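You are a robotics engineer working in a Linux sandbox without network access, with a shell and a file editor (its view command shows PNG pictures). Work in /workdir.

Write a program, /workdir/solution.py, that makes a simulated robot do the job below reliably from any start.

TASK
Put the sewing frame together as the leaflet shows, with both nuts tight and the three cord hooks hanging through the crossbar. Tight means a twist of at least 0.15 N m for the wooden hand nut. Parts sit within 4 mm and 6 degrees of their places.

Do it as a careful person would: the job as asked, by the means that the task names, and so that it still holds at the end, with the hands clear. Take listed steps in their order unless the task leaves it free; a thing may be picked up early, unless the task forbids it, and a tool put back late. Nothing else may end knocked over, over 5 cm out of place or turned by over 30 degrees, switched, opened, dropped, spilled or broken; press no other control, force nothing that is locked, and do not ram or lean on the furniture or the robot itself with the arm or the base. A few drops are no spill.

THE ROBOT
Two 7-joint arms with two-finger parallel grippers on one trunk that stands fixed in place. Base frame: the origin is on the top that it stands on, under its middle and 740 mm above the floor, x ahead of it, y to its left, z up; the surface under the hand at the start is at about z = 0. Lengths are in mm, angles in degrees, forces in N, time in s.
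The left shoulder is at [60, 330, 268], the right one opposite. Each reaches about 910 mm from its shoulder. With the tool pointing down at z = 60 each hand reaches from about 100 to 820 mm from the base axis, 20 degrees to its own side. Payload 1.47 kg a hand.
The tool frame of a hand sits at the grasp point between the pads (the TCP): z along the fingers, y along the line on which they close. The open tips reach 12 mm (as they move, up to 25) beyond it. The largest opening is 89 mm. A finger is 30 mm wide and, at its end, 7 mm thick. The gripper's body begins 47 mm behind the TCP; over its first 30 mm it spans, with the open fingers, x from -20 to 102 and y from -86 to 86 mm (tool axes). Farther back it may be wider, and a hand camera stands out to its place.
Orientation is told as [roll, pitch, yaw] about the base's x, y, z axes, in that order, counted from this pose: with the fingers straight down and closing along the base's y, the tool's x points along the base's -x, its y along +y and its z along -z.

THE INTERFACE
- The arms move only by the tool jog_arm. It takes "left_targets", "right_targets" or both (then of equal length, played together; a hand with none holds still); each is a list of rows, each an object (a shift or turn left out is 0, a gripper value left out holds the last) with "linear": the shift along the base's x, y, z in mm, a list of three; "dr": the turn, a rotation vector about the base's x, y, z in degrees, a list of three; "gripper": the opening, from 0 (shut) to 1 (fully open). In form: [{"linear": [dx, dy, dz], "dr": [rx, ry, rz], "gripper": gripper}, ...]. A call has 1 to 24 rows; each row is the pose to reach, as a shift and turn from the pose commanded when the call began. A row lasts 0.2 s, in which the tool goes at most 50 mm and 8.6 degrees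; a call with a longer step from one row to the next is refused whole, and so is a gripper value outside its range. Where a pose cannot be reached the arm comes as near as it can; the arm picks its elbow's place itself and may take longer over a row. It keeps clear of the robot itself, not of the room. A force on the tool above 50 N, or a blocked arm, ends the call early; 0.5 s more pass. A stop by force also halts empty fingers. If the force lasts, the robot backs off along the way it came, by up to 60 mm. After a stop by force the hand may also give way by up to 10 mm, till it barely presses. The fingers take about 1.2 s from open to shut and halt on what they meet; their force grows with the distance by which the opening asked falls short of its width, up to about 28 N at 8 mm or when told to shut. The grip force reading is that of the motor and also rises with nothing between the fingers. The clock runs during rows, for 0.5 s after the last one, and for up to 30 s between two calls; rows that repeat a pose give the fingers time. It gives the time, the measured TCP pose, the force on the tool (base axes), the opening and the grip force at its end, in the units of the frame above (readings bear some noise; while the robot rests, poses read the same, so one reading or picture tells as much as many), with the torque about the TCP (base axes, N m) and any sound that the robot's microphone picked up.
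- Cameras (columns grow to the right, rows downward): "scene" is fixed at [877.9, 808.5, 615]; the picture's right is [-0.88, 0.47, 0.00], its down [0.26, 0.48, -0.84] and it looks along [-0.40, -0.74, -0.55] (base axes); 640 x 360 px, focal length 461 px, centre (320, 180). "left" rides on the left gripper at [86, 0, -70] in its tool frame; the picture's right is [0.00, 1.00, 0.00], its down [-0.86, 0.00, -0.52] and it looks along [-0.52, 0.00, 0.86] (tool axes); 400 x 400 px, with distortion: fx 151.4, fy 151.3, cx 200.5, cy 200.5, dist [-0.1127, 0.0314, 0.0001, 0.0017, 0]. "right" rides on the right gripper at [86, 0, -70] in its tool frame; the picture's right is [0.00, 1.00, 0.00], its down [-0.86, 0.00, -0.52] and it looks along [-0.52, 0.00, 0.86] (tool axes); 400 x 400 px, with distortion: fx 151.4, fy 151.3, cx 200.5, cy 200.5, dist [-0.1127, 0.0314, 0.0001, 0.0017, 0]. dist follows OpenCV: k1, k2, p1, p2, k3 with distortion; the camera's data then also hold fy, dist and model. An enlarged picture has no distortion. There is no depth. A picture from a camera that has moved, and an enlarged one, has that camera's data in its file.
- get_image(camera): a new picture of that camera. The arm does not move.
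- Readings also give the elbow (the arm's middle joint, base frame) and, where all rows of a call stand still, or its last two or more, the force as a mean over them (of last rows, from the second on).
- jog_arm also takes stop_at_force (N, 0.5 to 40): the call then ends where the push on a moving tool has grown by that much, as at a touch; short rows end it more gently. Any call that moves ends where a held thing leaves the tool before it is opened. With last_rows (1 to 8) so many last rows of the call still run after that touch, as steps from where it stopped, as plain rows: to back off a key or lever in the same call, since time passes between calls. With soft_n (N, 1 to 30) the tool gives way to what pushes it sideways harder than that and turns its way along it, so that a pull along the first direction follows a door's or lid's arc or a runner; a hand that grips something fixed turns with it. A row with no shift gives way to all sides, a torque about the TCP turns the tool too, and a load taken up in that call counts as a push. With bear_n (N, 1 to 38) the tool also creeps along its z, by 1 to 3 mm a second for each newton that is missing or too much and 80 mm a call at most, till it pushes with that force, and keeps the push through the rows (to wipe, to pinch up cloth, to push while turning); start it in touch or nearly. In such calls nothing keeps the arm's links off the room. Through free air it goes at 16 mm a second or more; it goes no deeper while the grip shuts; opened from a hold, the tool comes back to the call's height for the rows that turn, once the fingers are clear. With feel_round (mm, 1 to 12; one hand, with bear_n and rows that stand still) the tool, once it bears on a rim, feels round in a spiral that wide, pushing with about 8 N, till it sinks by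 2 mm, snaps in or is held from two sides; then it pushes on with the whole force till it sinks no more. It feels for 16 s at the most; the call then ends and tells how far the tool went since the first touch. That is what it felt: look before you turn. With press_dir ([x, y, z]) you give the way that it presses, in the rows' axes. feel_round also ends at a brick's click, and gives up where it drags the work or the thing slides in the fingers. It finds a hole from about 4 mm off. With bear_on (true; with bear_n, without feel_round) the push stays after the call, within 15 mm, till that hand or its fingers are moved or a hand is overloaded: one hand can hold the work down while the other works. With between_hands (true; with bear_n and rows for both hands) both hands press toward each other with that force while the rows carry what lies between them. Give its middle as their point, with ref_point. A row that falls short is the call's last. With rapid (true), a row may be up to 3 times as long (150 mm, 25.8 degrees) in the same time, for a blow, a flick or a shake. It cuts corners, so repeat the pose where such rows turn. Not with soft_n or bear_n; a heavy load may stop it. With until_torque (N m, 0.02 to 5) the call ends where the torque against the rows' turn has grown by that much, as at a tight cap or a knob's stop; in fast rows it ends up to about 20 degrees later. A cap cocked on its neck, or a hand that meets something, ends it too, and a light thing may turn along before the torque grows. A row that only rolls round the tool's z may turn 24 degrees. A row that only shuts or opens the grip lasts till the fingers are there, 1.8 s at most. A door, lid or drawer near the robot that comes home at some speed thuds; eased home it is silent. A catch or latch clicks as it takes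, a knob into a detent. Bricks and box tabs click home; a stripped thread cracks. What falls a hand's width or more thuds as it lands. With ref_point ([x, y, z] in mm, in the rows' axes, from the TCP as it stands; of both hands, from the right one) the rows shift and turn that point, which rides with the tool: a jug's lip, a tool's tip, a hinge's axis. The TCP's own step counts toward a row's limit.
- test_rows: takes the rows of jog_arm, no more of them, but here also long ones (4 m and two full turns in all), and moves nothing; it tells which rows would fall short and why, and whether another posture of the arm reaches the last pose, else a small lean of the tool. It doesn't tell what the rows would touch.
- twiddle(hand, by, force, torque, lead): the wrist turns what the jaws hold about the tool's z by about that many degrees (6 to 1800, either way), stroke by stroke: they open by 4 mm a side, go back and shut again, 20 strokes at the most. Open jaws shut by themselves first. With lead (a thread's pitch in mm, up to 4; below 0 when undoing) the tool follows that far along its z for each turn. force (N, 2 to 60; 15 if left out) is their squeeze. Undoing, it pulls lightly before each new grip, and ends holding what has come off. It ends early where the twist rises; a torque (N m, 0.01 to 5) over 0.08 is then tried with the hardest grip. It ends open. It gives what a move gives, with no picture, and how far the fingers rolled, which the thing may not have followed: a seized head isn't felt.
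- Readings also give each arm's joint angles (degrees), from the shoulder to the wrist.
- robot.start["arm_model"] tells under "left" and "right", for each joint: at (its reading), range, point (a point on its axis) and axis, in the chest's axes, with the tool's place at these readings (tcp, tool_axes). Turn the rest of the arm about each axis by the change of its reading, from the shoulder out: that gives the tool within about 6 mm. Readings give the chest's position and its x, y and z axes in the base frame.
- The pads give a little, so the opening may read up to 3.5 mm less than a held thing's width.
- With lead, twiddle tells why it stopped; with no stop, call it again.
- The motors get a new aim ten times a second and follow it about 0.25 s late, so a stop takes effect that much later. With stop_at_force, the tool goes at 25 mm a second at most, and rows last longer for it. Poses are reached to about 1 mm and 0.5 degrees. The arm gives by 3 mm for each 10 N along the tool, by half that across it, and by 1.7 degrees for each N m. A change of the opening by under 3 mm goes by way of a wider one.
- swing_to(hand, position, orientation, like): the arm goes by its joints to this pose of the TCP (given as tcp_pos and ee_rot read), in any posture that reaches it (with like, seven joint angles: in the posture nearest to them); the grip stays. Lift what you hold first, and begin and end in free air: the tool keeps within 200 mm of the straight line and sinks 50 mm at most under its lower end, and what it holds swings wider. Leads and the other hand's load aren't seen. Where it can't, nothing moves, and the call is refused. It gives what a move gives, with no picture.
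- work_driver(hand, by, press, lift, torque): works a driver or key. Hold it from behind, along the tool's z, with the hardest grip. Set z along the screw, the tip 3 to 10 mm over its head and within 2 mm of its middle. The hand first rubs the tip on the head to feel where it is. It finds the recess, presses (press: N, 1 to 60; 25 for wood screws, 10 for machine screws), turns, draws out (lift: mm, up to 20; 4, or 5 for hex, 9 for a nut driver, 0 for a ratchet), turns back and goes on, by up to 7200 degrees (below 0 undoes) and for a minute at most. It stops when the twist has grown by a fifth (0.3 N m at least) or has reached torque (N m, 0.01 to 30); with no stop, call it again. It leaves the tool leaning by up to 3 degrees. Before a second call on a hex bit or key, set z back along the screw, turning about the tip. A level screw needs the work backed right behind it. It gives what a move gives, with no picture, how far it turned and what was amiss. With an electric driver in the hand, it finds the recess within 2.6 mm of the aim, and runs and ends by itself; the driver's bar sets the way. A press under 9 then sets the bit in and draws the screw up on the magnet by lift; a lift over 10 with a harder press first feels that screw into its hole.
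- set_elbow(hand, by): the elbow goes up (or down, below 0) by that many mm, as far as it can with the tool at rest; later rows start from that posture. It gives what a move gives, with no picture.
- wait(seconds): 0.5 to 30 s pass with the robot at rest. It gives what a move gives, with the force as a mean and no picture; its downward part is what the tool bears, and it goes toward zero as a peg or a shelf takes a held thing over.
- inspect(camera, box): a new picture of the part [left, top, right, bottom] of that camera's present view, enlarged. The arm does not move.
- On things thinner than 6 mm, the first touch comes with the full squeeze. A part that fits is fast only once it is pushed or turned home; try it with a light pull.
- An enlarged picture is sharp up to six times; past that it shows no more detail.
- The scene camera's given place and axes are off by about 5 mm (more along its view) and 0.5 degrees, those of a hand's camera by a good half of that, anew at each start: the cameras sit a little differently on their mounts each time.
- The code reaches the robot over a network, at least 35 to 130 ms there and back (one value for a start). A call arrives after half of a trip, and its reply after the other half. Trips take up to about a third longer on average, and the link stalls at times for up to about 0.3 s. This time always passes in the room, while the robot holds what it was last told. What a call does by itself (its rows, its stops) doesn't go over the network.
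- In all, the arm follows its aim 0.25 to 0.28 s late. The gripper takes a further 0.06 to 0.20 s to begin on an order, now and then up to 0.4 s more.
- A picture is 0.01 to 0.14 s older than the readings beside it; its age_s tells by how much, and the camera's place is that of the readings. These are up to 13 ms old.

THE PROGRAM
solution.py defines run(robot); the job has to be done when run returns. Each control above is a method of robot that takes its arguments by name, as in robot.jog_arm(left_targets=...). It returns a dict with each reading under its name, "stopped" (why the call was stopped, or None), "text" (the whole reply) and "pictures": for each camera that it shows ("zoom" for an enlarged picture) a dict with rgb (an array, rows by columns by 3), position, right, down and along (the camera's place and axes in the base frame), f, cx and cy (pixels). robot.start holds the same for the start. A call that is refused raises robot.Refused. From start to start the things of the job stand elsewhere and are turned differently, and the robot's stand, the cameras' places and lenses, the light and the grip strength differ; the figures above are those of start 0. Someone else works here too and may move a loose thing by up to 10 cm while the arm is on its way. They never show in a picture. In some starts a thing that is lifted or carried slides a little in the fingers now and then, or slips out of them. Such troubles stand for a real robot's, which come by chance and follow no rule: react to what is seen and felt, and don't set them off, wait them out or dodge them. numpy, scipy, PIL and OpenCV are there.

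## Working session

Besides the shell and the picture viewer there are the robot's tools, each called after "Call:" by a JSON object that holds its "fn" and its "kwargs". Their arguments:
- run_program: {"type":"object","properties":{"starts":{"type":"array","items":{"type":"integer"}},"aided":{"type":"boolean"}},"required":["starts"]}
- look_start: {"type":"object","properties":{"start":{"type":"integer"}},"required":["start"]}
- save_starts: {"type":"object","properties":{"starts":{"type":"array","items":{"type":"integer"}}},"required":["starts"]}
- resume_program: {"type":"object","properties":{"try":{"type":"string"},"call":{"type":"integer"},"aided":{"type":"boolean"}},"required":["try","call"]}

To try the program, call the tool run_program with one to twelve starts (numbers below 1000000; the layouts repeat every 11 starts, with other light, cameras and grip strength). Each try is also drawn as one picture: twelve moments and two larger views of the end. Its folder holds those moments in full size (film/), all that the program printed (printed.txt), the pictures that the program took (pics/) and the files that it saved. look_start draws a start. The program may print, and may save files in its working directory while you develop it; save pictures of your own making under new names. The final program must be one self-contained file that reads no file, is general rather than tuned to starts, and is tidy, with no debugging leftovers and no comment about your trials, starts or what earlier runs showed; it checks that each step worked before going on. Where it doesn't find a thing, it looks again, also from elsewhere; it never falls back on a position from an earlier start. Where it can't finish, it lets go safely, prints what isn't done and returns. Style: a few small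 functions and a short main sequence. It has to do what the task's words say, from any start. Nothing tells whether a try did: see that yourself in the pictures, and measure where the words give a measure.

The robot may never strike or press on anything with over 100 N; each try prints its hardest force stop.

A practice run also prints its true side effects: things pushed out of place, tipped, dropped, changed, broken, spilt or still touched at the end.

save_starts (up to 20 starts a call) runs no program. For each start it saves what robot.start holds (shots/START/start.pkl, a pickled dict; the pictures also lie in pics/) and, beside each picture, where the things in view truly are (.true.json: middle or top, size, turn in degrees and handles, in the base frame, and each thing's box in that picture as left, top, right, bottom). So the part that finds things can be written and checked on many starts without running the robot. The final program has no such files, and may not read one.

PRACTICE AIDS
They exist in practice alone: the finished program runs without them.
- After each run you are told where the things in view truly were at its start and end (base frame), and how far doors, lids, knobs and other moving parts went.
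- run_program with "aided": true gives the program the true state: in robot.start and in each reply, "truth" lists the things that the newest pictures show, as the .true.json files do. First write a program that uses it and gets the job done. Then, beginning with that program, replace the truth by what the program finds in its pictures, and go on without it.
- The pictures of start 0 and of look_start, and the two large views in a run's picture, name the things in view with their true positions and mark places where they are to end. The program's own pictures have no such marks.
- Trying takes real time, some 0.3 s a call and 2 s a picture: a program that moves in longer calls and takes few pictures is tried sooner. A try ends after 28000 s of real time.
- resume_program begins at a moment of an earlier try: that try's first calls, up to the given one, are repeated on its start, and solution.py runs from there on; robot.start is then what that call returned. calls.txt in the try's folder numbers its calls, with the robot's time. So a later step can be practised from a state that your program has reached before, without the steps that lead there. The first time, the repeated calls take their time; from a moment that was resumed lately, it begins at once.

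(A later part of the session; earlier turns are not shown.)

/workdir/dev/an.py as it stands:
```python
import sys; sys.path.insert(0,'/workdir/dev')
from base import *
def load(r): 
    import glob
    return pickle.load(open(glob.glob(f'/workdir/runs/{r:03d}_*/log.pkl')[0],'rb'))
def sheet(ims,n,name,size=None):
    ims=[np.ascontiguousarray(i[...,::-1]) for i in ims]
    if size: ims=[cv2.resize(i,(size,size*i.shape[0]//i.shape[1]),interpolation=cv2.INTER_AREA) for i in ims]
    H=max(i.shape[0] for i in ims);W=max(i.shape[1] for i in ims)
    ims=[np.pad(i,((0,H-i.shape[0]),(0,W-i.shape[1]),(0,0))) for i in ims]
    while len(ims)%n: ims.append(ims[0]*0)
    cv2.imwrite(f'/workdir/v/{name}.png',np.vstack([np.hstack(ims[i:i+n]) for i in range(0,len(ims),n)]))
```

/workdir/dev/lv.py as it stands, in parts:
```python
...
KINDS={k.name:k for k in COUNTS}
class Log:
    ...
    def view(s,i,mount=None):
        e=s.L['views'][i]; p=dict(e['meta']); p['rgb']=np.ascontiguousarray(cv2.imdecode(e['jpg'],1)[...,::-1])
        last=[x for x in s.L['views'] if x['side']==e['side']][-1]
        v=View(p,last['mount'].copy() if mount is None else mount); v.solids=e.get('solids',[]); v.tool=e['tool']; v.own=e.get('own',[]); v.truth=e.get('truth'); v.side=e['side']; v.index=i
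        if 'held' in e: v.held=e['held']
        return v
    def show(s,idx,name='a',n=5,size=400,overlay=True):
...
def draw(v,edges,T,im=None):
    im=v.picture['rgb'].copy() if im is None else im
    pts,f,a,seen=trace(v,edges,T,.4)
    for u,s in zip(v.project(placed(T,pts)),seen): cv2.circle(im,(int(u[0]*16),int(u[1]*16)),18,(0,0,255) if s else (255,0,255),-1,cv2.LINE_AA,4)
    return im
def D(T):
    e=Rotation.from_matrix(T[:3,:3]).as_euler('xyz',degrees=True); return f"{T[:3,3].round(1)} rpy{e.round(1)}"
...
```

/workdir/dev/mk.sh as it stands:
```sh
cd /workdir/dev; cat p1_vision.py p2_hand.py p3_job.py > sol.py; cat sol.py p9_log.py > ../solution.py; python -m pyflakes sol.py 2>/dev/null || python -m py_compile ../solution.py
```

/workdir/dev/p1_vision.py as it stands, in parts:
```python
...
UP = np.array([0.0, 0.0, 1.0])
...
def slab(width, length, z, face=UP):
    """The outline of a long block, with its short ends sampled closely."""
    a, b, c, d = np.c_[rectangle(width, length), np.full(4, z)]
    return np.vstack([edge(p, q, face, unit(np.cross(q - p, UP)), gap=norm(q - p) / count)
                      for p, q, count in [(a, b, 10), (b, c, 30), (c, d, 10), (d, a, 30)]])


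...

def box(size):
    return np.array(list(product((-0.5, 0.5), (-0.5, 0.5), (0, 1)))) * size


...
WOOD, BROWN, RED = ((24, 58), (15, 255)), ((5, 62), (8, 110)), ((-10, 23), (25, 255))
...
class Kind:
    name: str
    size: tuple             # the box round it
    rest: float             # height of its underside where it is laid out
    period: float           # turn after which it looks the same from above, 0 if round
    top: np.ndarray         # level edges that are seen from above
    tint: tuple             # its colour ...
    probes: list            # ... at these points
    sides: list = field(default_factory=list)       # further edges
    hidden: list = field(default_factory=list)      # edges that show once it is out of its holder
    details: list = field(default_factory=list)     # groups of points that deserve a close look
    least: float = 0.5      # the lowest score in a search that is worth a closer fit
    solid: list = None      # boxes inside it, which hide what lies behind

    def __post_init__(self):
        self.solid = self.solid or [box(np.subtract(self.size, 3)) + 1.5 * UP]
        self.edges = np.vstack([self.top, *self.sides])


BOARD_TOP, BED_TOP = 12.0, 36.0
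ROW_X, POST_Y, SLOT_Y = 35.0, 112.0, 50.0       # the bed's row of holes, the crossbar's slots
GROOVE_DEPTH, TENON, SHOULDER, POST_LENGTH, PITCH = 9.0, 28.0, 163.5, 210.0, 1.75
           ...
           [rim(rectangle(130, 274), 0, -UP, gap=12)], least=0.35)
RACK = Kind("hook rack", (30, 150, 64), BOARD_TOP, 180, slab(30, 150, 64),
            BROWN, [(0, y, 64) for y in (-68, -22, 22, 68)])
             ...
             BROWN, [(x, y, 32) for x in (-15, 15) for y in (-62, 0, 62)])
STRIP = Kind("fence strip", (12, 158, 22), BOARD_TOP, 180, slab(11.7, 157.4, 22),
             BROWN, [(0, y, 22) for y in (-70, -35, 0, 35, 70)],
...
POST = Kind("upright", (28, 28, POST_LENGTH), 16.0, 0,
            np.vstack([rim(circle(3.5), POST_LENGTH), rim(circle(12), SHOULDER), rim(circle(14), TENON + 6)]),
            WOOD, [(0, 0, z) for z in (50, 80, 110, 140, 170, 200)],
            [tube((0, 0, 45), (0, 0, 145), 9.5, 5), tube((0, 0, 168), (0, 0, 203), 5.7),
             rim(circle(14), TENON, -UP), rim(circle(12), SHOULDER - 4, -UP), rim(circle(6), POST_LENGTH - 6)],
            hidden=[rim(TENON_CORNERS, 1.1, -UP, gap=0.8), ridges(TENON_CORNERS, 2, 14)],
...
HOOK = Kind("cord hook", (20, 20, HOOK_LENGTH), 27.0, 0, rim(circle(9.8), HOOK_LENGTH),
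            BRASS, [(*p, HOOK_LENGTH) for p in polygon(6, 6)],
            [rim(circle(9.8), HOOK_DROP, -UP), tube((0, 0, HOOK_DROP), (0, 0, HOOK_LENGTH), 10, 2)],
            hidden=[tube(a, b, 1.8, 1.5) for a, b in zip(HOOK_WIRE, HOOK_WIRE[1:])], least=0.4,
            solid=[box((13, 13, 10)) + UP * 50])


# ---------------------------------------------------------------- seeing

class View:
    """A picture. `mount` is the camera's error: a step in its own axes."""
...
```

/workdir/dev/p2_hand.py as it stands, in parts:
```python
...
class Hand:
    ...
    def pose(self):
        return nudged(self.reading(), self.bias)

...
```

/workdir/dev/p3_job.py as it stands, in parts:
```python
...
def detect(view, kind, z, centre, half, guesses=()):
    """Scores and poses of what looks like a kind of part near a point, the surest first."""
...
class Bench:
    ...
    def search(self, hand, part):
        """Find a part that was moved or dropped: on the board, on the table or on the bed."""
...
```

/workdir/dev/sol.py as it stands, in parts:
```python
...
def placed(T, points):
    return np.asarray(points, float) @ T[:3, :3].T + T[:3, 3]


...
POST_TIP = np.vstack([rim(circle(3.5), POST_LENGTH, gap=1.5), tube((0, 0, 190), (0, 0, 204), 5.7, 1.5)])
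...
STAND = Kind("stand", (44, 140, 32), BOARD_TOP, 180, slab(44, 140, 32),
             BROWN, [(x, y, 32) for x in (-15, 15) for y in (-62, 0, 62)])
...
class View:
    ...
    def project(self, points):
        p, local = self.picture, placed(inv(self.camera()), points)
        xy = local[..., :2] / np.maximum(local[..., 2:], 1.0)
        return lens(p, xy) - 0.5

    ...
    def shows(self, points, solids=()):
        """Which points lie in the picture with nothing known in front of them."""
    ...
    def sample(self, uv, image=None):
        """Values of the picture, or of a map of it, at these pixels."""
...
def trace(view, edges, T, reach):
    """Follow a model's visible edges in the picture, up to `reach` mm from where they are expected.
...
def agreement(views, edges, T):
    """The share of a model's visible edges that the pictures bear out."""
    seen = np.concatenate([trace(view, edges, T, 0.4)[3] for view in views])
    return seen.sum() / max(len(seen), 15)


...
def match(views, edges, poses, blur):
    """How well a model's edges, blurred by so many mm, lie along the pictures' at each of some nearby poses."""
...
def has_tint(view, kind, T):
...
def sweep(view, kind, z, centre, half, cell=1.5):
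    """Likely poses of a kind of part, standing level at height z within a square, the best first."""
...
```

View /workdir/runs/015_start6/film.png

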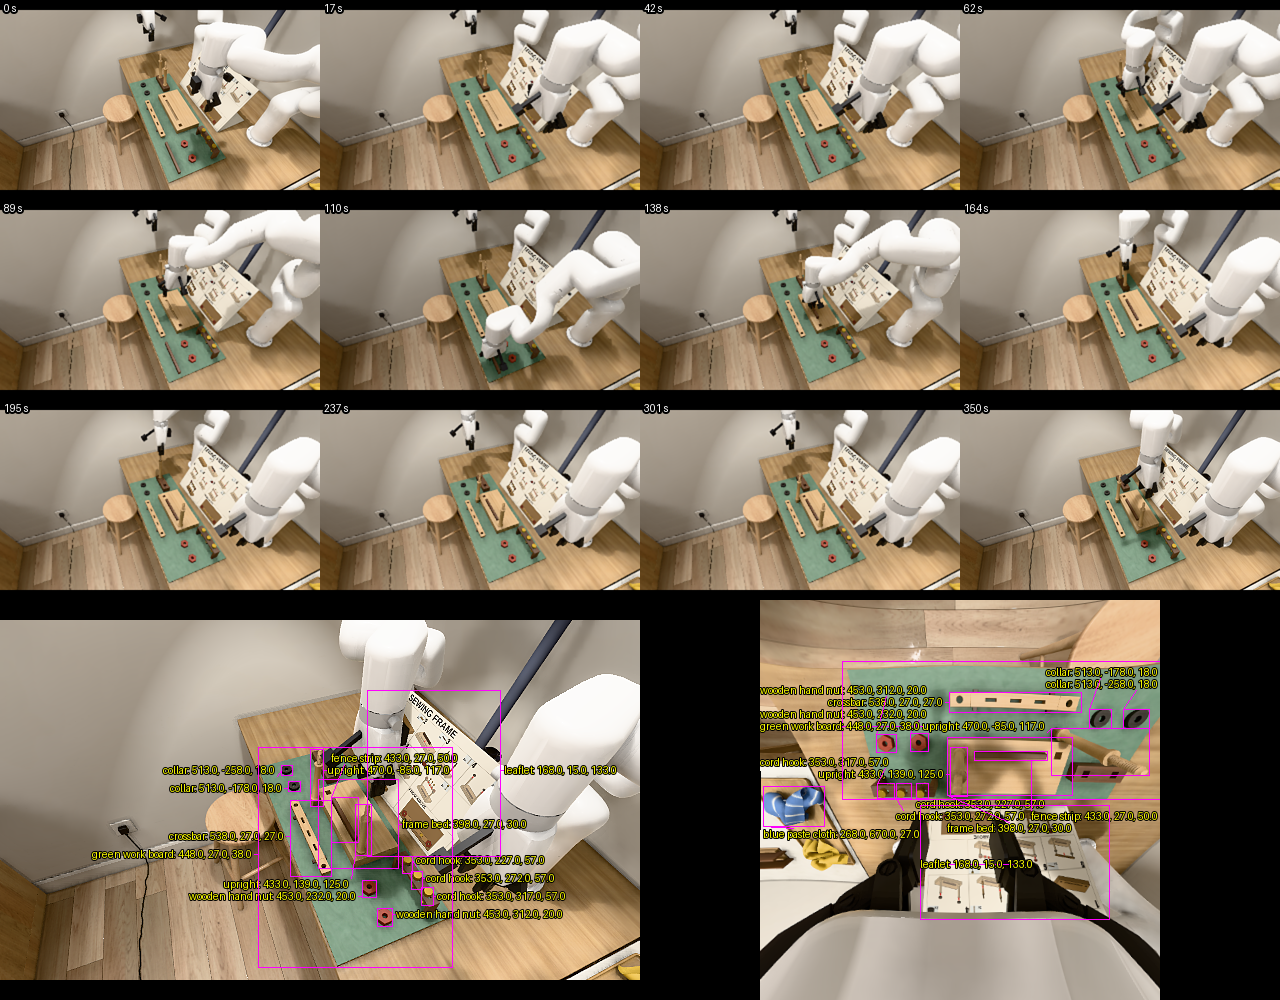

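```bash
cd /workdir/dev && cut -c1-120 ../runs/015_start16/trace.txt | head -24; python - <<'E'
from lv import *
L=Log(15,16); 
print([(i,e['side']) for i,e in enumerate(L.L['views']) if i<5 or i>15])
L.show([2,3,11,12,13,19,20,21,22,26],name='a')
E
grep -h "grasp collar\|grasp hand nut" ../runs/01[45]_*/trace.txt | awk '{for(i=1;i<=NF;i++) if($i=="w") printf "%s ", $(i+1)}'
```

```text
  11.6 c11 v5 sight r frame bed 20 [397.6 -73.1  12. ] -0.1
  11.6 c12 v6 sight l crossbar 20 [533.7 -70.5  20. ] -0.1
  11.6 c13 v7 sight l hook rack 20 [350.6 173.9  12. ] -0.0
  11.6 c14 v8 sight l cord hook 20 [350.5 217.6  27. ] -0.0
  11.6 c15 v9 sight l cord hook 20 [350.6 173.1  27. ] -0.0
  11.6 c16 v10 sight r cord hook 20 [352.7 127.4  27. ] -0.0
  11.6 c17 v11 sight l stand 20 [394.5 527.3  12. ] -0.0
  11.6 c18 v12 sight l fence strip 20 [534.2 172.4  12. ] -0.1
  11.6 c19 v13 sight r collar 20 [ 512.4 -278.3   12. ] -0.0
  11.6 c20 v14 sight r collar 20 [ 512.3 -358.3   12. ] -0.0
  11.6 c21 v15 sight r hand nut 20 [452.9 132.6  12. ] -0.3
  11.6 c22 v16 sight l hand nut 20 [449.7 212.6  12. ] 0.1
  45.6 c29 v21 sight l stand 20 [327.4 159.3  12. ] -0.2
  45.6 c30 v22 sight l stand 20 [327.5 182.7  12. ] -0.2
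  45.6 c31 v23 MISS l upright 20 [329.7 222.7  16. ] -0.2
  45.6 c32 v24 sight l stand 20 [403.5 511.4  12. ] -0.0
  53.8 c39 v29 sight r stand 20 [ 623.  -153.9   12. ] -0.2
  53.8 c40 v30 sight l stand 20 [620.9 161.   12. ] -0.2
  53.8 c41 v31 sight r stand 20 [ 622.9 -184.6   12. ] -0.2
  62.9 c48 v36 sight r stand 20 [ 388.3 -318.3   12. ] -0.0
  62.9 c49 v37 sight r upright 20 [ 386.9 -357.6   16. ] -0.0
  62.9 c49 v37 TROUBLE not found: upright
  62.9 c49 v37 Traceback (most recent call last):
  File "solution.py", line 1245, in run
[(0, 'left'), (1, 'left'), (2, 'right'), (3, 'right'), (4, 'right'), (16, 'left'), (17, 'left'), (18, 'right'), (19, 'right'), (20, 'left'), (21, 'left'), (22, 'left'), (23, 'left'), (24, 'left'), (25, 'left'), (26, 'right'), (27, 'right'), (28, 'right'), (29, 'left'), (30, 'right'), (31, 'left'), (32, 'left'), (33, 'right'), (34, 'right'), (35, 'right'), (36, 'right')]
35.3 36.0 33.5 33.5 35.6 36.1 33.6 33.6 36.0 36.2 33.6 33.8 35.7 36.0 33.6 35.8 35.3 34.0 33.3 36.0 36.0 34.2 33.5 34.7 35.8 34.1 33.9 36.2 35.9 33.7 34.1 35.9 36.3 33.7 33.7 36.0 35.8 33.4 33.8 36.2 35.7 33.9 33.3 35.7 36.2 33.7 33.9 35.9 35.8 33.6 33.6 36.1 36.0 33.4 33.6 36.0 36.2 33.7 33.6 34.8 34.8 
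```

View /workdir/v/a.png

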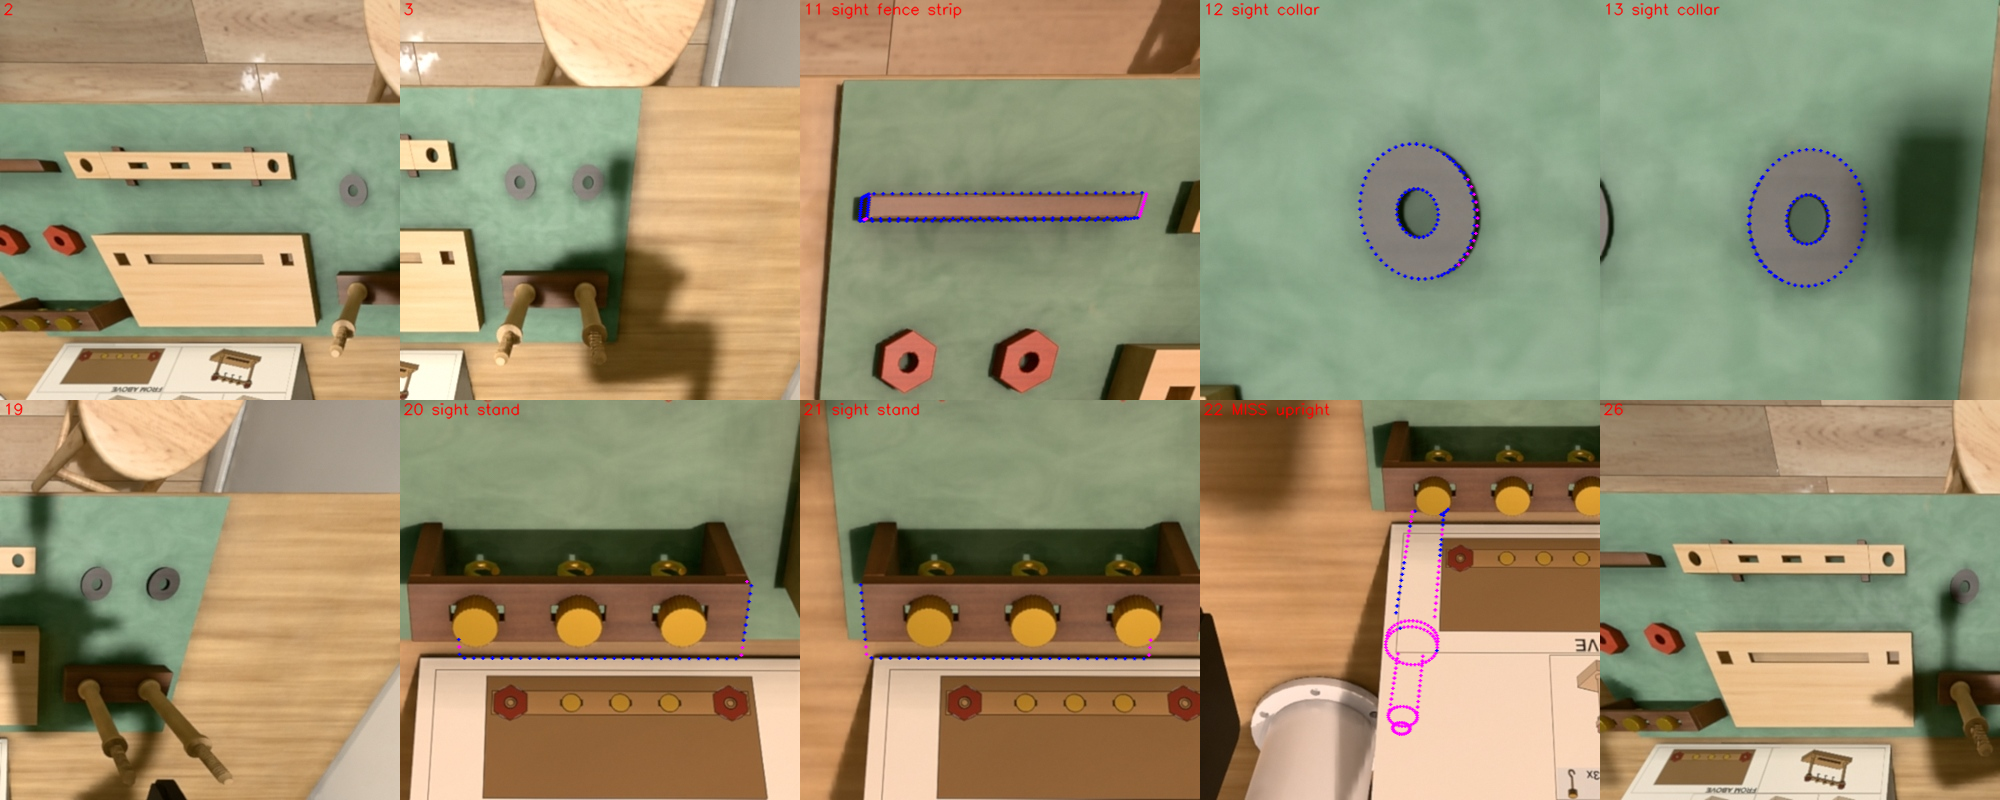

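```bash
cd /workdir/dev && cat > t16.py <<'E'
from lv import *
L=Log(15,16)
for i,c in [(3,(450,-370,20)),(2,(450,-110,20)),(19,(450,-370,20))]:
    v=L.view(i,np.zeros(6)); v.solids=[]
    sw=sweep(v,STAND,12,c,250,1.5)
    for s,T in sw[:12]:
        if norm(T[:2,3]-(388,-318))<25:
            pts=placed(T,STAND.probes); rgb=v.sample(v.project(pts))
            hue=np.degrees(np.arctan2(np.sqrt(3) * (rgb[:, 1] - rgb[:, 2]), rgb @ (2, -1, -1)))
            print(i,round(s,2),D(T),has_tint(v,STAND,T),hue.round(),np.ptp(rgb,axis=1).round(), rgb[0])
    print([ (round(s,2),D(T)) for s,T in detect(v,STAND,12,c,250)])
E
python t16.py
```

```text
3 0.52 [ 392. -320.   12.] rpy[0. 0. 0.] True [30. 23. 24. 31. 30. 23.] [42. 52. 53. 50. 51. 53.] [43.58 22.33  1.33]
3 0.46 [ 389. -335.   12.] rpy[0. 0. 0.] True [92. 26. 39. 95. 30. 24.] [25. 54. 76. 27. 52. 46.] [25.65 38.83 14.24]
3 0.42 [ 389.  -294.5   12. ] rpy[0. 0. 0.] True [ 41.  30. 111.  29.  28. 116.] [74. 38. 24. 43. 52. 23.] [104.25  80.12  29.84]
3 0.41 [ 389. -302.   12.] rpy[0.  0.  2.4] True [ 39.  26. 114.  32.  29. 113.] [78. 46. 26. 44. 51. 22.] [113.88  85.88  35.88]
[(np.float64(0.63), '[ 388.5 -318.2   12. ] rpy[ 0.   0.  -0.6]')]
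[(np.float64(0.73), '[ 444.2 -139.3   12. ] rpy[  0.    0.  179.6]'), (np.float64(0.69), '[444.5 -80.3  12. ] rpy[0.  0.  0.5]'), (np.float64(0.67), '[444.1  -1.5  12. ] rpy[0.  0.  0.6]'), (np.float64(0.67), '[444.3 -60.3  12. ] rpy[0.  0.  0.4]'), (np.float64(0.66), '[ 444.3 -123.    12. ] rpy[  0.    0.  179.6]'), (np.float64(0.66), '[ 444.3 -104.2   12. ] rpy[ 0.   0.  -0.5]'), (np.float64(0.66), '[444.3 -66.8  12. ] rpy[0.  0.  0.4]'), (np.float64(0.65), '[444.2 -19.1  12. ] rpy[0.  0.  0.4]')]
19 0.47 [ 389.  -315.5   12. ] rpy[0. 0. 0.] True [39. 30. 31. 26. 30. 29.] [76. 42. 46. 63. 48. 46.] [106.19  78.19  30.5 ]
[(np.float64(0.75), '[ 399.7 -188.5   12. ] rpy[ 0.   0.  90.1]')]
```

```bash
cd /workdir && python - <<'E'
import re,glob,numpy as np
for kind in ('cord hook','upright'):
    out=[]
    for f in sorted(glob.glob('runs/01[45]_*/trace.txt')):
        if '015_start4' in f: continue
        first=False
        for l in open(f):
            if '====' in l: first=True
            m=re.search(r'grasp '+kind+r' ([\d.]+) moved \[(.*?)\] w \S+ yaw (\S+) TRUE-est \[.*?\] yaw (\S+)',l)
            if m and first:
                first=False; mv=float(m.group(2).split()[5]); y=float(m.group(3)); t=float(m.group(4))
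                out.append(f"{f[6:8]}:{y+mv:.0f}/{y:.0f}/{t:.0f}")
    print(kind,'prior/fit/true',' '.join(out))
print('tips',sum('tip' in l and '[0. 0. 0.]' in l for f in glob.glob('runs/01[45]_*/trace.txt') for l in open(f)), sum(' tip ' in l for f in glob.glob('runs/01[45]_*/trace.txt') for l in open(f)))
from collections import defaultdict
R=defaultdict(list)
for f in sorted(glob.glob('runs/015_*/trace.txt')):
    for l in open(f):
        if '====' in l: k=l.split('====')[1].split()[0]
        m=re.search(r'lowered True (\S+)',l)
        if m: R[k].append(m.group(1))
for k,v in R.items(): print(k,*v)
R=defaultdict(list)
for f in sorted(glob.glob('runs/015_*/trace.txt')):
    for l in open(f):
        m=re.search(r'seat cord hook.* yaw (\S+)',l)
        if m: R[f[5:16]].append(m.group(1))
print(dict(R))
E
grep -h " tip " runs/015_*/trace.txt | awk '{print $5,$7,$8,$9}' | tr '\n' ';' | cut -c1-900
```

```text
cord hook prior/fit/true 14:-0/-0/0 14:-0/1/0 14:-0/0/0 14:0/3/0 14:0/1/0 14:0/1/0 14:0/2/0 14:0/1/0 14:0/-0/0 14:1/1/1 14:0/0/0 14:0/1/0 14:0/-0/0 14:0/-0/0 14:0/-1/0 14:0/-1/0 14:0/1/0 14:0/-13/-9 14:0/-2/0 14:0/-1/0 14:0/-0/1 14:-0/-2/-1 14:0/1/-13 14:0/-3/0 15:0/1/0 15:-0/0/0 15:-0/0/0 15:0/2/0 15:0/1/0 15:0/2/0 15:-0/1/0 15:-0/-0/0 15:0/2/0 15:0/2/0 15:0/-4/0 15:-0/0/0 15:-0/1/0 15:-0/0/0 15:1/2/1 15:0/1/0 15:0/-4/0 15:-0/1/0
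upright prior/fit/true 14:-0/1/0 14:-0/-1/0 14:0/-1/0 14:0/-0/0 14:0/-0/0 14:0/-1/0 14:0/-0/0 14:0/-1/0 14:1/-0/1 14:-0/-1/0 14:0/-1/0 14:-0/-0/0 14:0/-1/0 14:-0/0/-1 14:-0/-1/0 14:0/-1/0 14:0/2/0 14:0/-0/0 15:0/2/0 15:0/-2/0 15:-1/-1/0 15:-1/-9/0 15:0/-1/0 15:-0/-1/0 15:0/-1/0 15:0/-1/0 15:0/-3/0 15:-2/-2/-2 15:-0/-1/0 15:0/0/1 15:0/-2/0 15:0/0/0 15:0/-1/0 15:0/-1/0 15:0/-1/0 15:-0/-1/0
tips 13 91
fence -0.4 -0.5 2.8 0.3 0.3 0.5 1.0 0.2 0.3 0.2 1.2
upright 0.2 -0.2 0.4 -2.3 -0.1 1.1 0.4 1.2 1.5 2.1 1.6 0.4 -0.1 1.7 -0.2 1.7
collar -0.4 -0.4 -0.6 0.1 -0.4 -0.2 -0.8 0.1 -0.8 -0.2 -0.2 -0.6 -6.3
crossbar -0.3 -0.0 -0.3 -0.2 -0.4 -0.3
hand 9.6 9.9 9.6 9.9 9.8 8.8 8.6 9.5 8.4 9.8 9.8 9.6
cord -0.9 -0.6 -0.2 -0.8 -1.0 0.1 -0.4 -0.6 -0.2 -0.5 0.1 0.0 -0.4 0.0 -0.1 0.1 -1.7 0.4
{'015_start12': ['-1.0', '-1.0', '0.0'], '015_start13': ['-1.0', '-1.0', '-2.0'], '015_start14': ['-1.0', '0.0', '-1.0'], '015_start17': ['-2.0', '4.0', '-1.0'], '015_start18': ['-1.0', '0.0', '-1.0'], '015_start19': ['-1.0', '4.0', '-2.0']}
112.0 [-0.1 0.5 -0.;-112.0 [-0.3 0.2 -0.;-112.0 [ 0.1 0.;112.0 [0. 0. 0.];-112.0 [-0.1 0.3 -0.;112.0 [-0.6 -1.1 -0.;112.0 [-0.1 0.5 -0.;-112.0 [-0.2 0.5 -0.;-112.0 [0. 0. 0.];112.0 [ 0.2 -0.1;-112.0 [-0.3 -0.2 -0.;112.0 [ 0. -0.8;112.0 [-0.2 -0.3 -0.;-112.0 [-0.3 -0.3 -0.;-112.0 [0. 0. 0.];112.0 [ 0. -0.4;-112.0 [-0.2 0.2 -0.;112.0 [ 0. -0.1;112.0 [ 0.3 0.5;-112.0 [ 0.1 0.5;-112.0 [ 0. -0.;112.0 [-0.6 0.4 -0.;-112.0 [-0.1 0.2 -0.;112.0 [ 0.1 0.3;112.0 [ 0. 0.1;-112.0 [ 0.1 0.1;-112.0 [ 0. -0.3;112.0 [0. 0. 0.];-112.0 [-0.2 -0.3 -0.;112.0 [ 0.3 -0.6;112.0 [-0.1 0.3 -0.;-112.0 [-0.1 -0.1 -0.;-112.0 [-0.1 -0.1 -0.;112.0 [ 0. -0.;-112.0 [ 0.1 -0.;112.0 [ 0.4 0.1;112.0 [ 0.2 0.6;112.0 [0. 0. 0.];
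```

```bash
cd /workdir/dev && python - <<'E'
from lv import *
ims=[]
for d in sorted(glob.glob('/workdir/runs/01[45]_*')):
    run,s=int(d.split('/')[-1][:3]),int(d.split('start')[1])
    L=Log(run,s)
    for t,k,T,vs in L.fits:
        if t=='tip':
            v=L.view(vs[0]); a=agreement([v],POST_TIP,T); m=match([v],POST_TIP,[T],.4)[0]
            if a<.55 or m<.3:
                im=draw(v,POST_TIP,T); cv2.putText(im,f'{run} {s} {vs[0]} {v.held[0]} {a:.2f} {m:.2f}',(3,14),0,.5,(255,0,0),1,cv2.LINE_AA); ims.append(im)
print(len(ims)); sheet(ims[:18],6,'a',320)
E
```

```text
16
```

View /workdir/v/a.png

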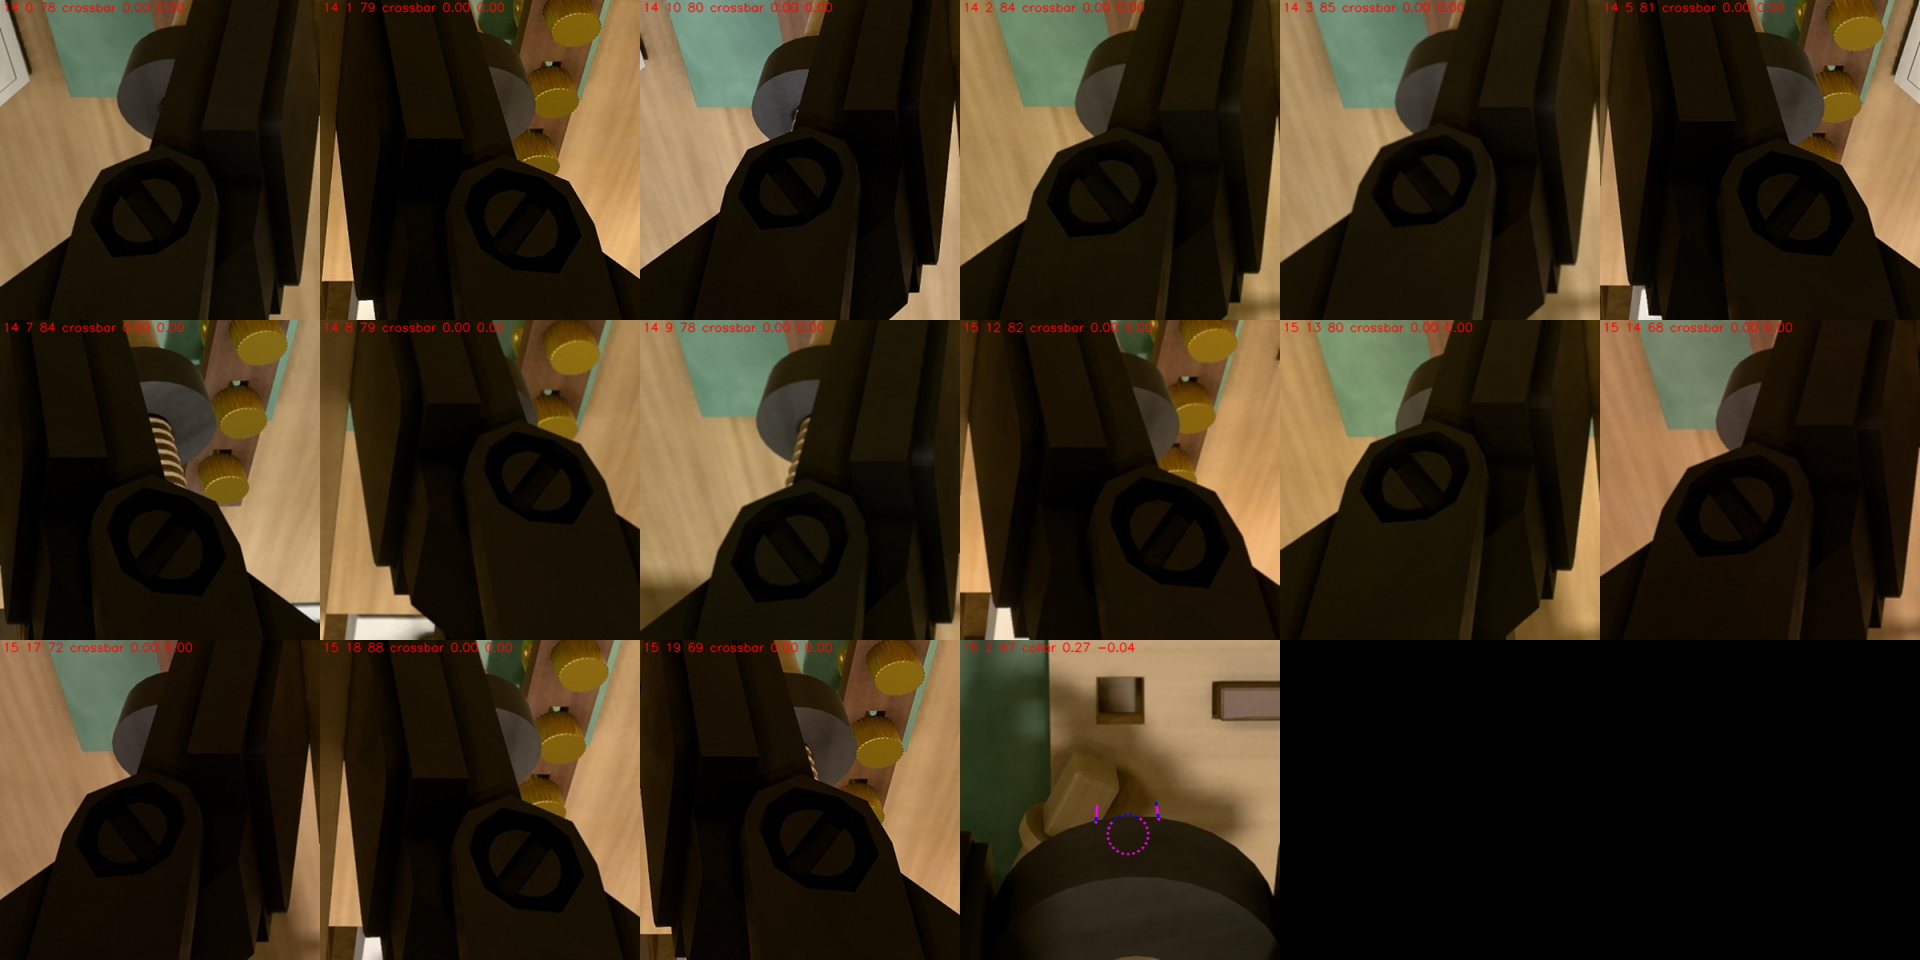

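```bash
cd /workdir && ls shots | head -30 | tr '\n' ' '; python - <<'E'
import pickle,glob,numpy as np
s=pickle.load(open(sorted(glob.glob('shots/*/start.pkl'))[0],'rb'))
m=s['arm_model']['left']; print(m.keys() if isinstance(m,dict) else type(m))
print(m)
E
ls runs/015_start12/film | head -20
```

```text
0 1 10 2 3 4 5 6 7 8 9 dict_keys(['at', 'range', 'point', 'axis', 'slides', 'tcp', 'tool_axes'])
{'at': [80.35, 68.76, -126.52, 126.14, 50.4, 103.56, 122.23], 'range': [[-175.0, 175.0], [-116.0, 118.0], [-175.0, 175.0], [-3.0, 181.0], [-175.0, 175.0], [-95.0, 178.0], [-175.0, 175.0]], 'point': [[60.0, 330.0, 0.0], [60.0, 330.0, 0.0], [105.8, 60.8, 106.2], [145.5, 79.0, 135.3], [367.4, 319.0, 263.6], [367.4, 319.0, 263.6], [407.9, 383.3, 166.6]], 'axis': [[0.0, 0.0, -1.0], [0.9859, 0.1676, 0.0], [-0.1562, 0.9189, -0.3623], [-0.6355, 0.1873, 0.7491], [-0.5185, -0.8223, -0.2343], [-0.8459, 0.5334, 0.0], [0.0001, 0.0001, 1.0]], 'slides': [False, False, False, False, False, False, False], 'tcp': [407.9, 383.3, 16.8], 'tool_axes': [[-1.0, 0.0001, 0.0001], [0.0001, 1.0, -0.0001], [-0.0001, -0.0001, -1.0]]}
00_0s.png
01_43s.png
02_69s.png
03_109s.png
04_142s.png
05_205s.png
06_256s.png
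07_359s.png
08_448s.png
09_637s.png
10_755s.png
11_871s.png
```

```bash
cd /workdir && python - <<'E'
import cv2,glob,numpy as np
fs=sorted(glob.glob('runs/015_start1[2349]/film/*.png'))
ims=[cv2.imread(f) for f in fs if 'scene' in f or True]
ims=[i for i in ims if i.shape[:2]==(360,640)]
sel=ims[2:44:4][:9]
cv2.imwrite('v/a.png',np.vstack([np.hstack([cv2.resize(i[0:260,200:560],None,fx=1.7,fy=1.7) for i in sel[k:k+3]]) for k in (0,3,6)]))
E
```

```text
Traceback (most recent call last):
  File "<stdin>", line 6, in <module>
ValueError: need at least one array to concatenate
```

View /workdir/v/a.png

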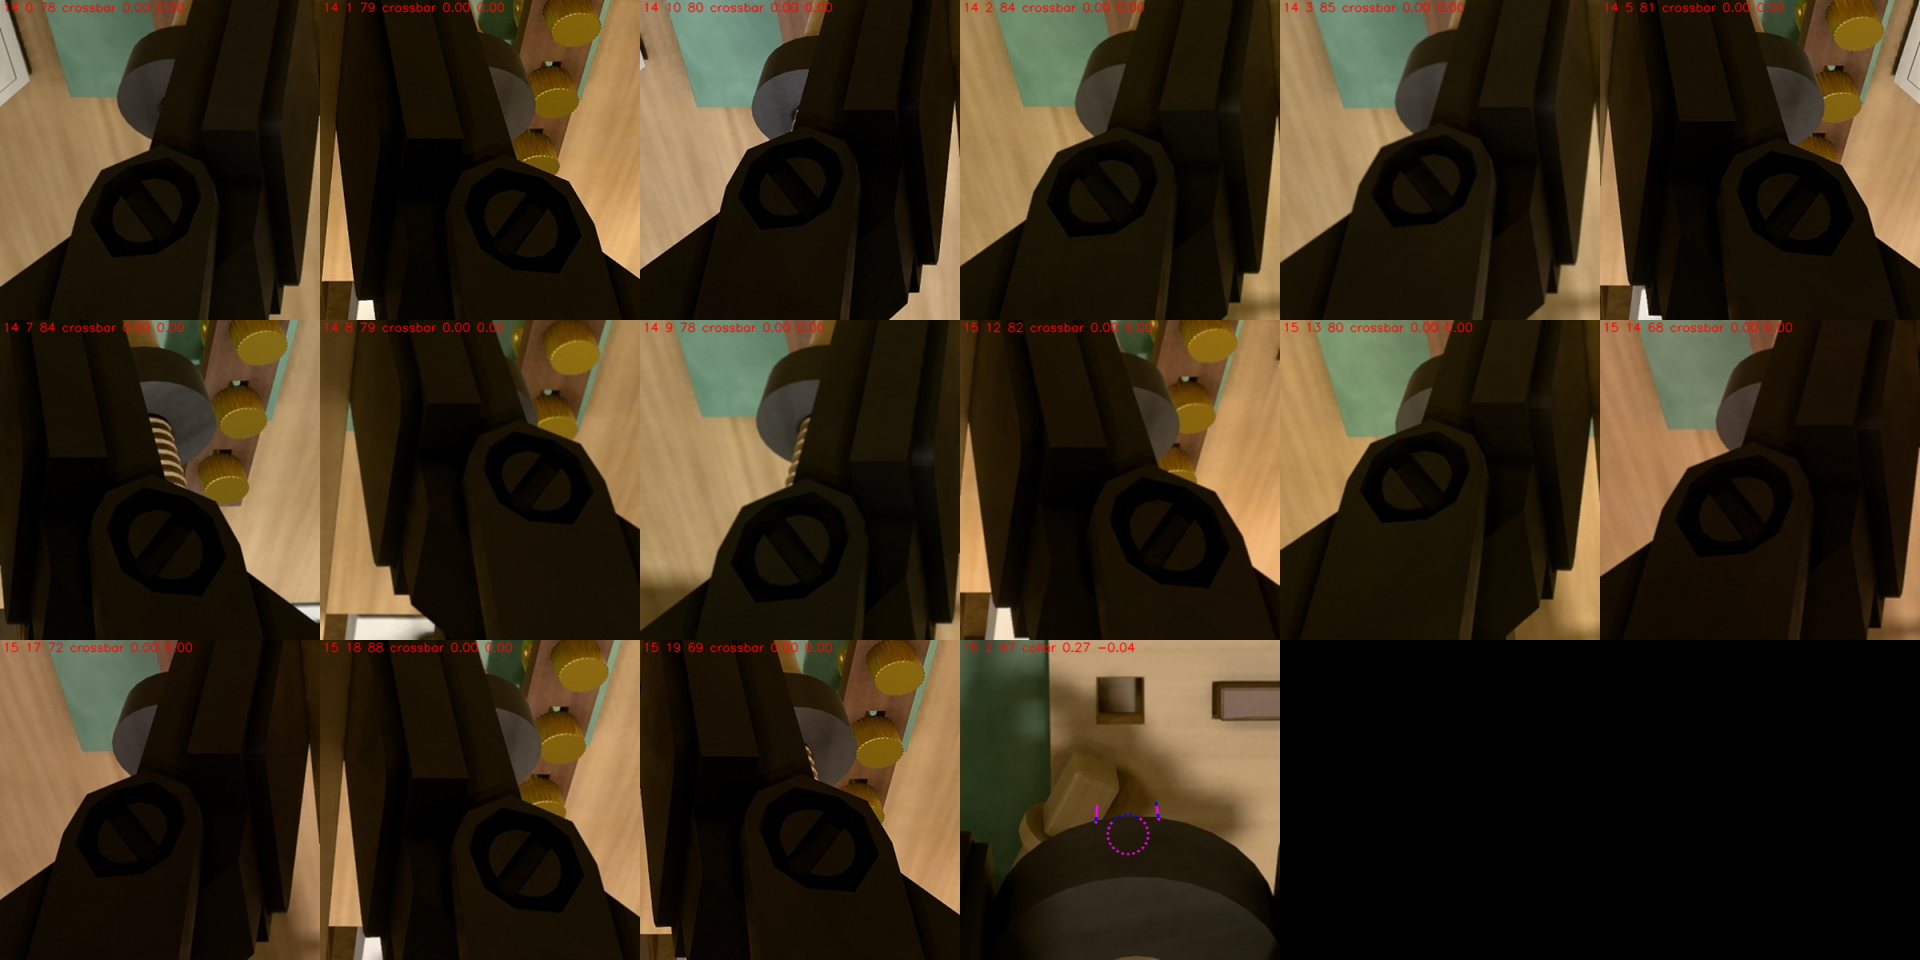

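```bash
cd /workdir/dev && mkdir -p old15 && cp p1_vision.py p2_hand.py p3_job.py p9_log.py old15/ && python - <<'E'
import re
s=open('p1_vision.py').read()
s=s.replace('''    solid: list = None      # boxes inside it, which hide what lies behind

    def __post_init__(self):
        self.solid = self.solid or [box(np.subtract(self.size, 3)) + 1.5 * UP]
''','''    solid: list = None      # boxes inside it, which hide what lies behind
    holds: "Kind" = None    # what stands or hangs in it ...
    holes: tuple = ()       # ... at these places along its length

    def __post_init__(self):
        self.solid = self.solid or [box(np.subtract(self.size, 3)) + 1.5 * UP]
        for y in self.holes:
            self.top = np.vstack([self.top, carried(pose((0, y, self.holds.rest - self.rest)), self.holds.top)])
''')
a=s.index('RACK = Kind('); b=s.index('STRIP = Kind(')
s=s[:a]+s[b:]
s=s.replace('''            solid=[box((13, 13, 10)) + UP * 50])
''','''            solid=[box((13, 13, 10)) + UP * 50])
RACK = Kind("hook rack", (30, 150, 64), BOARD_TOP, 180, slab(30, 150, 64),
            BROWN, [(0, y, 64) for y in (-68, -22, 22, 68)], least=0.35, holds=HOOK, holes=(-45, 0, 45))
STAND = Kind("stand", (44, 140, 32), BOARD_TOP, 180, slab(44, 140, 32),
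             BROWN, [(x, y, 32) for x in (-15, 15) for y in (-62, 0, 62)], least=0.25, holds=POST, holes=(-40, 40))
''')
s=s.replace('''def box(size):''','''def carried(T, rows):
    """A model moved to pose T."""
    return np.c_[placed(T, rows[:, :3]), (rows[:, 3:12].reshape(-1, 3) @ T[:3, :3].T).reshape(-1, 9), rows[:, 12]]


def box(size):''')
open('p1_vision.py','w').write(s)
E
sh mk.sh; cat > tsurvey.py <<'E'
from lv import *
import sys
from multiprocessing import Pool
kinds=[KINDS[k] for k in sys.argv[1:]]
def one(d):
    run,s=int(d.split('/')[-1][:3]),int(d.split('start')[1])
    L=Log(run,s); y0=[127,-73,27,27,27,-73,27,-73,-73,27,127][s%11]; out=f'{run} {s}'
    for K in kinds:
        true={'stand':(388,y0-245),'hook rack':(353,y0+245)}[K.name]
        found=[]
        for i,c in enumerate([(450,110,20),(450,370,20),(450,-110,20),(450,-370,20)]):
            v=L.view(i,np.zeros(6)); found+=detect(v,K,K.rest,c,250)
        good=[s for s,T in found if norm(T[:2,3]-true)<9]; bad=[s for s,T in found if norm(T[:2,3]-true)>=9]
        out+=f' | {K.name} good {np.round(good,2)} bad {np.round(sorted(bad)[::-1][:2],2)}'
    return out
with Pool(2) as p:
    for o in p.imap(one,sorted(glob.glob('/workdir/runs/01[45]_*'))): print(o)
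E
time python tsurvey.py stand "hook rack"
```

```text
14 0 | stand good [0.73 0.51] bad [0.46] | hook rack good [0.92] bad [0.59 0.57]
14 1 | stand good [0.69] bad [0.41 0.4 ] | hook rack good [0.95 0.96] bad [0.88 0.6 ]
14 10 | stand good [0.57] bad [0.78 0.48] | hook rack good [0.91] bad [0.58 0.57]
14 11 | stand good [0.75 0.58] bad [] | hook rack good [0.89] bad [0.58 0.54]
14 2 | stand good [0.58 0.65] bad [0.49 0.48] | hook rack good [0.96 0.96] bad [0.93 0.56]
14 3 | stand good [0.54 0.65] bad [] | hook rack good [0.89 0.92] bad [0.67 0.54]
14 4 | stand good [0.58 0.66] bad [] | hook rack good [0.94 0.95] bad [0.92 0.55]
14 5 | stand good [0.69] bad [0.44 0.4 ] | hook rack good [0.94 0.96] bad [0.87 0.6 ]
14 6 | stand good [0.61 0.67] bad [0.47] | hook rack good [0.93 0.93] bad [0.88 0.58]
14 7 | stand good [0.66 0.65] bad [0.43] | hook rack good [0.93 0.95] bad [0.86 0.6 ]
14 8 | stand good [0.68] bad [0.59 0.47] | hook rack good [0.95 0.96] bad [0.62 0.59]
14 9 | stand good [0.66 0.72] bad [0.42 0.39] | hook rack good [0.93 0.95] bad [0.92 0.58]
15 11 | stand good [0.76 0.57] bad [] | hook rack good [0.89] bad [0.58 0.54]
15 12 | stand good [0.59] bad [0.42 0.34] | hook rack good [0.94 0.95] bad [0.86 0.61]
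15 13 | stand good [0.58 0.67] bad [] | hook rack good [0.91 0.93] bad [0.87 0.54]
15 14 | stand good [0.53 0.6 ] bad [0.5] | hook rack good [0.94 0.95] bad [0.88 0.56]
15 15 | stand good [0.54 0.59] bad [] | hook rack good [0.93 0.95] bad [0.88 0.57]
15 16 | stand good [0.67] bad [0.56 0.43] | hook rack good [0.93 0.96] bad [0.86 0.61]
15 17 | stand good [0.6  0.67] bad [] | hook rack good [0.92 0.95] bad [0.88 0.56]
15 18 | stand good [0.62] bad [0.58 0.49] | hook rack good [0.9  0.95] bad [0.87 0.59]
15 19 | stand good [0.68] bad [0.6  0.43] | hook rack good [0.96 0.97] bad [0.87 0.62]
15 2 | stand good [0.58 0.66] bad [0.49] | hook rack good [0.95 0.96] bad [0.93 0.55]
15 4 | stand good [0.59 0.65] bad [] | hook rack good [0.95 0.95] bad [0.91 0.56]
15 6 | stand good [0.6  0.68] bad [0.47 0.44] | hook rack good [0.93 0.92] bad [0.86 0.57]
real	3m0.939s
user	5m54.276s
sys	0m3.231s
```

```bash
cd /workdir/dev && python - <<'E'
from lv import *
L=Log(15,2)
for i,c in enumerate([(450,110,20),(450,370,20)]):
    v=L.view(i,np.zeros(6))
    print([(round(s,2),D(T),v.shows(placed(T,RACK.top[:,:3])).mean().round(2)) for s,T in detect(v,RACK,12,c,250)[:3]])
E
```

```text
[(np.float64(0.95), '[354.8 270.9  12. ] rpy[0.  0.  0.1]', np.float64(0.95)), (np.float64(0.93), '[354.7 315.8  12. ] rpy[0.  0.  0.1]', np.float64(0.66)), (np.float64(0.54), '[354.8 226.1  12. ] rpy[0.  0.  0.1]', np.float64(1.0))]
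[(np.float64(0.96), '[354.7 270.8  12. ] rpy[0. 0. 0.]', np.float64(1.0)), (np.float64(0.55), '[354.7 225.9  12. ] rpy[0.  0.  0.1]', np.float64(1.0)), (np.float64(0.54), '[354.8 315.7  12. ] rpy[ 0.   0.  -0.2]', np.float64(1.0))]
```

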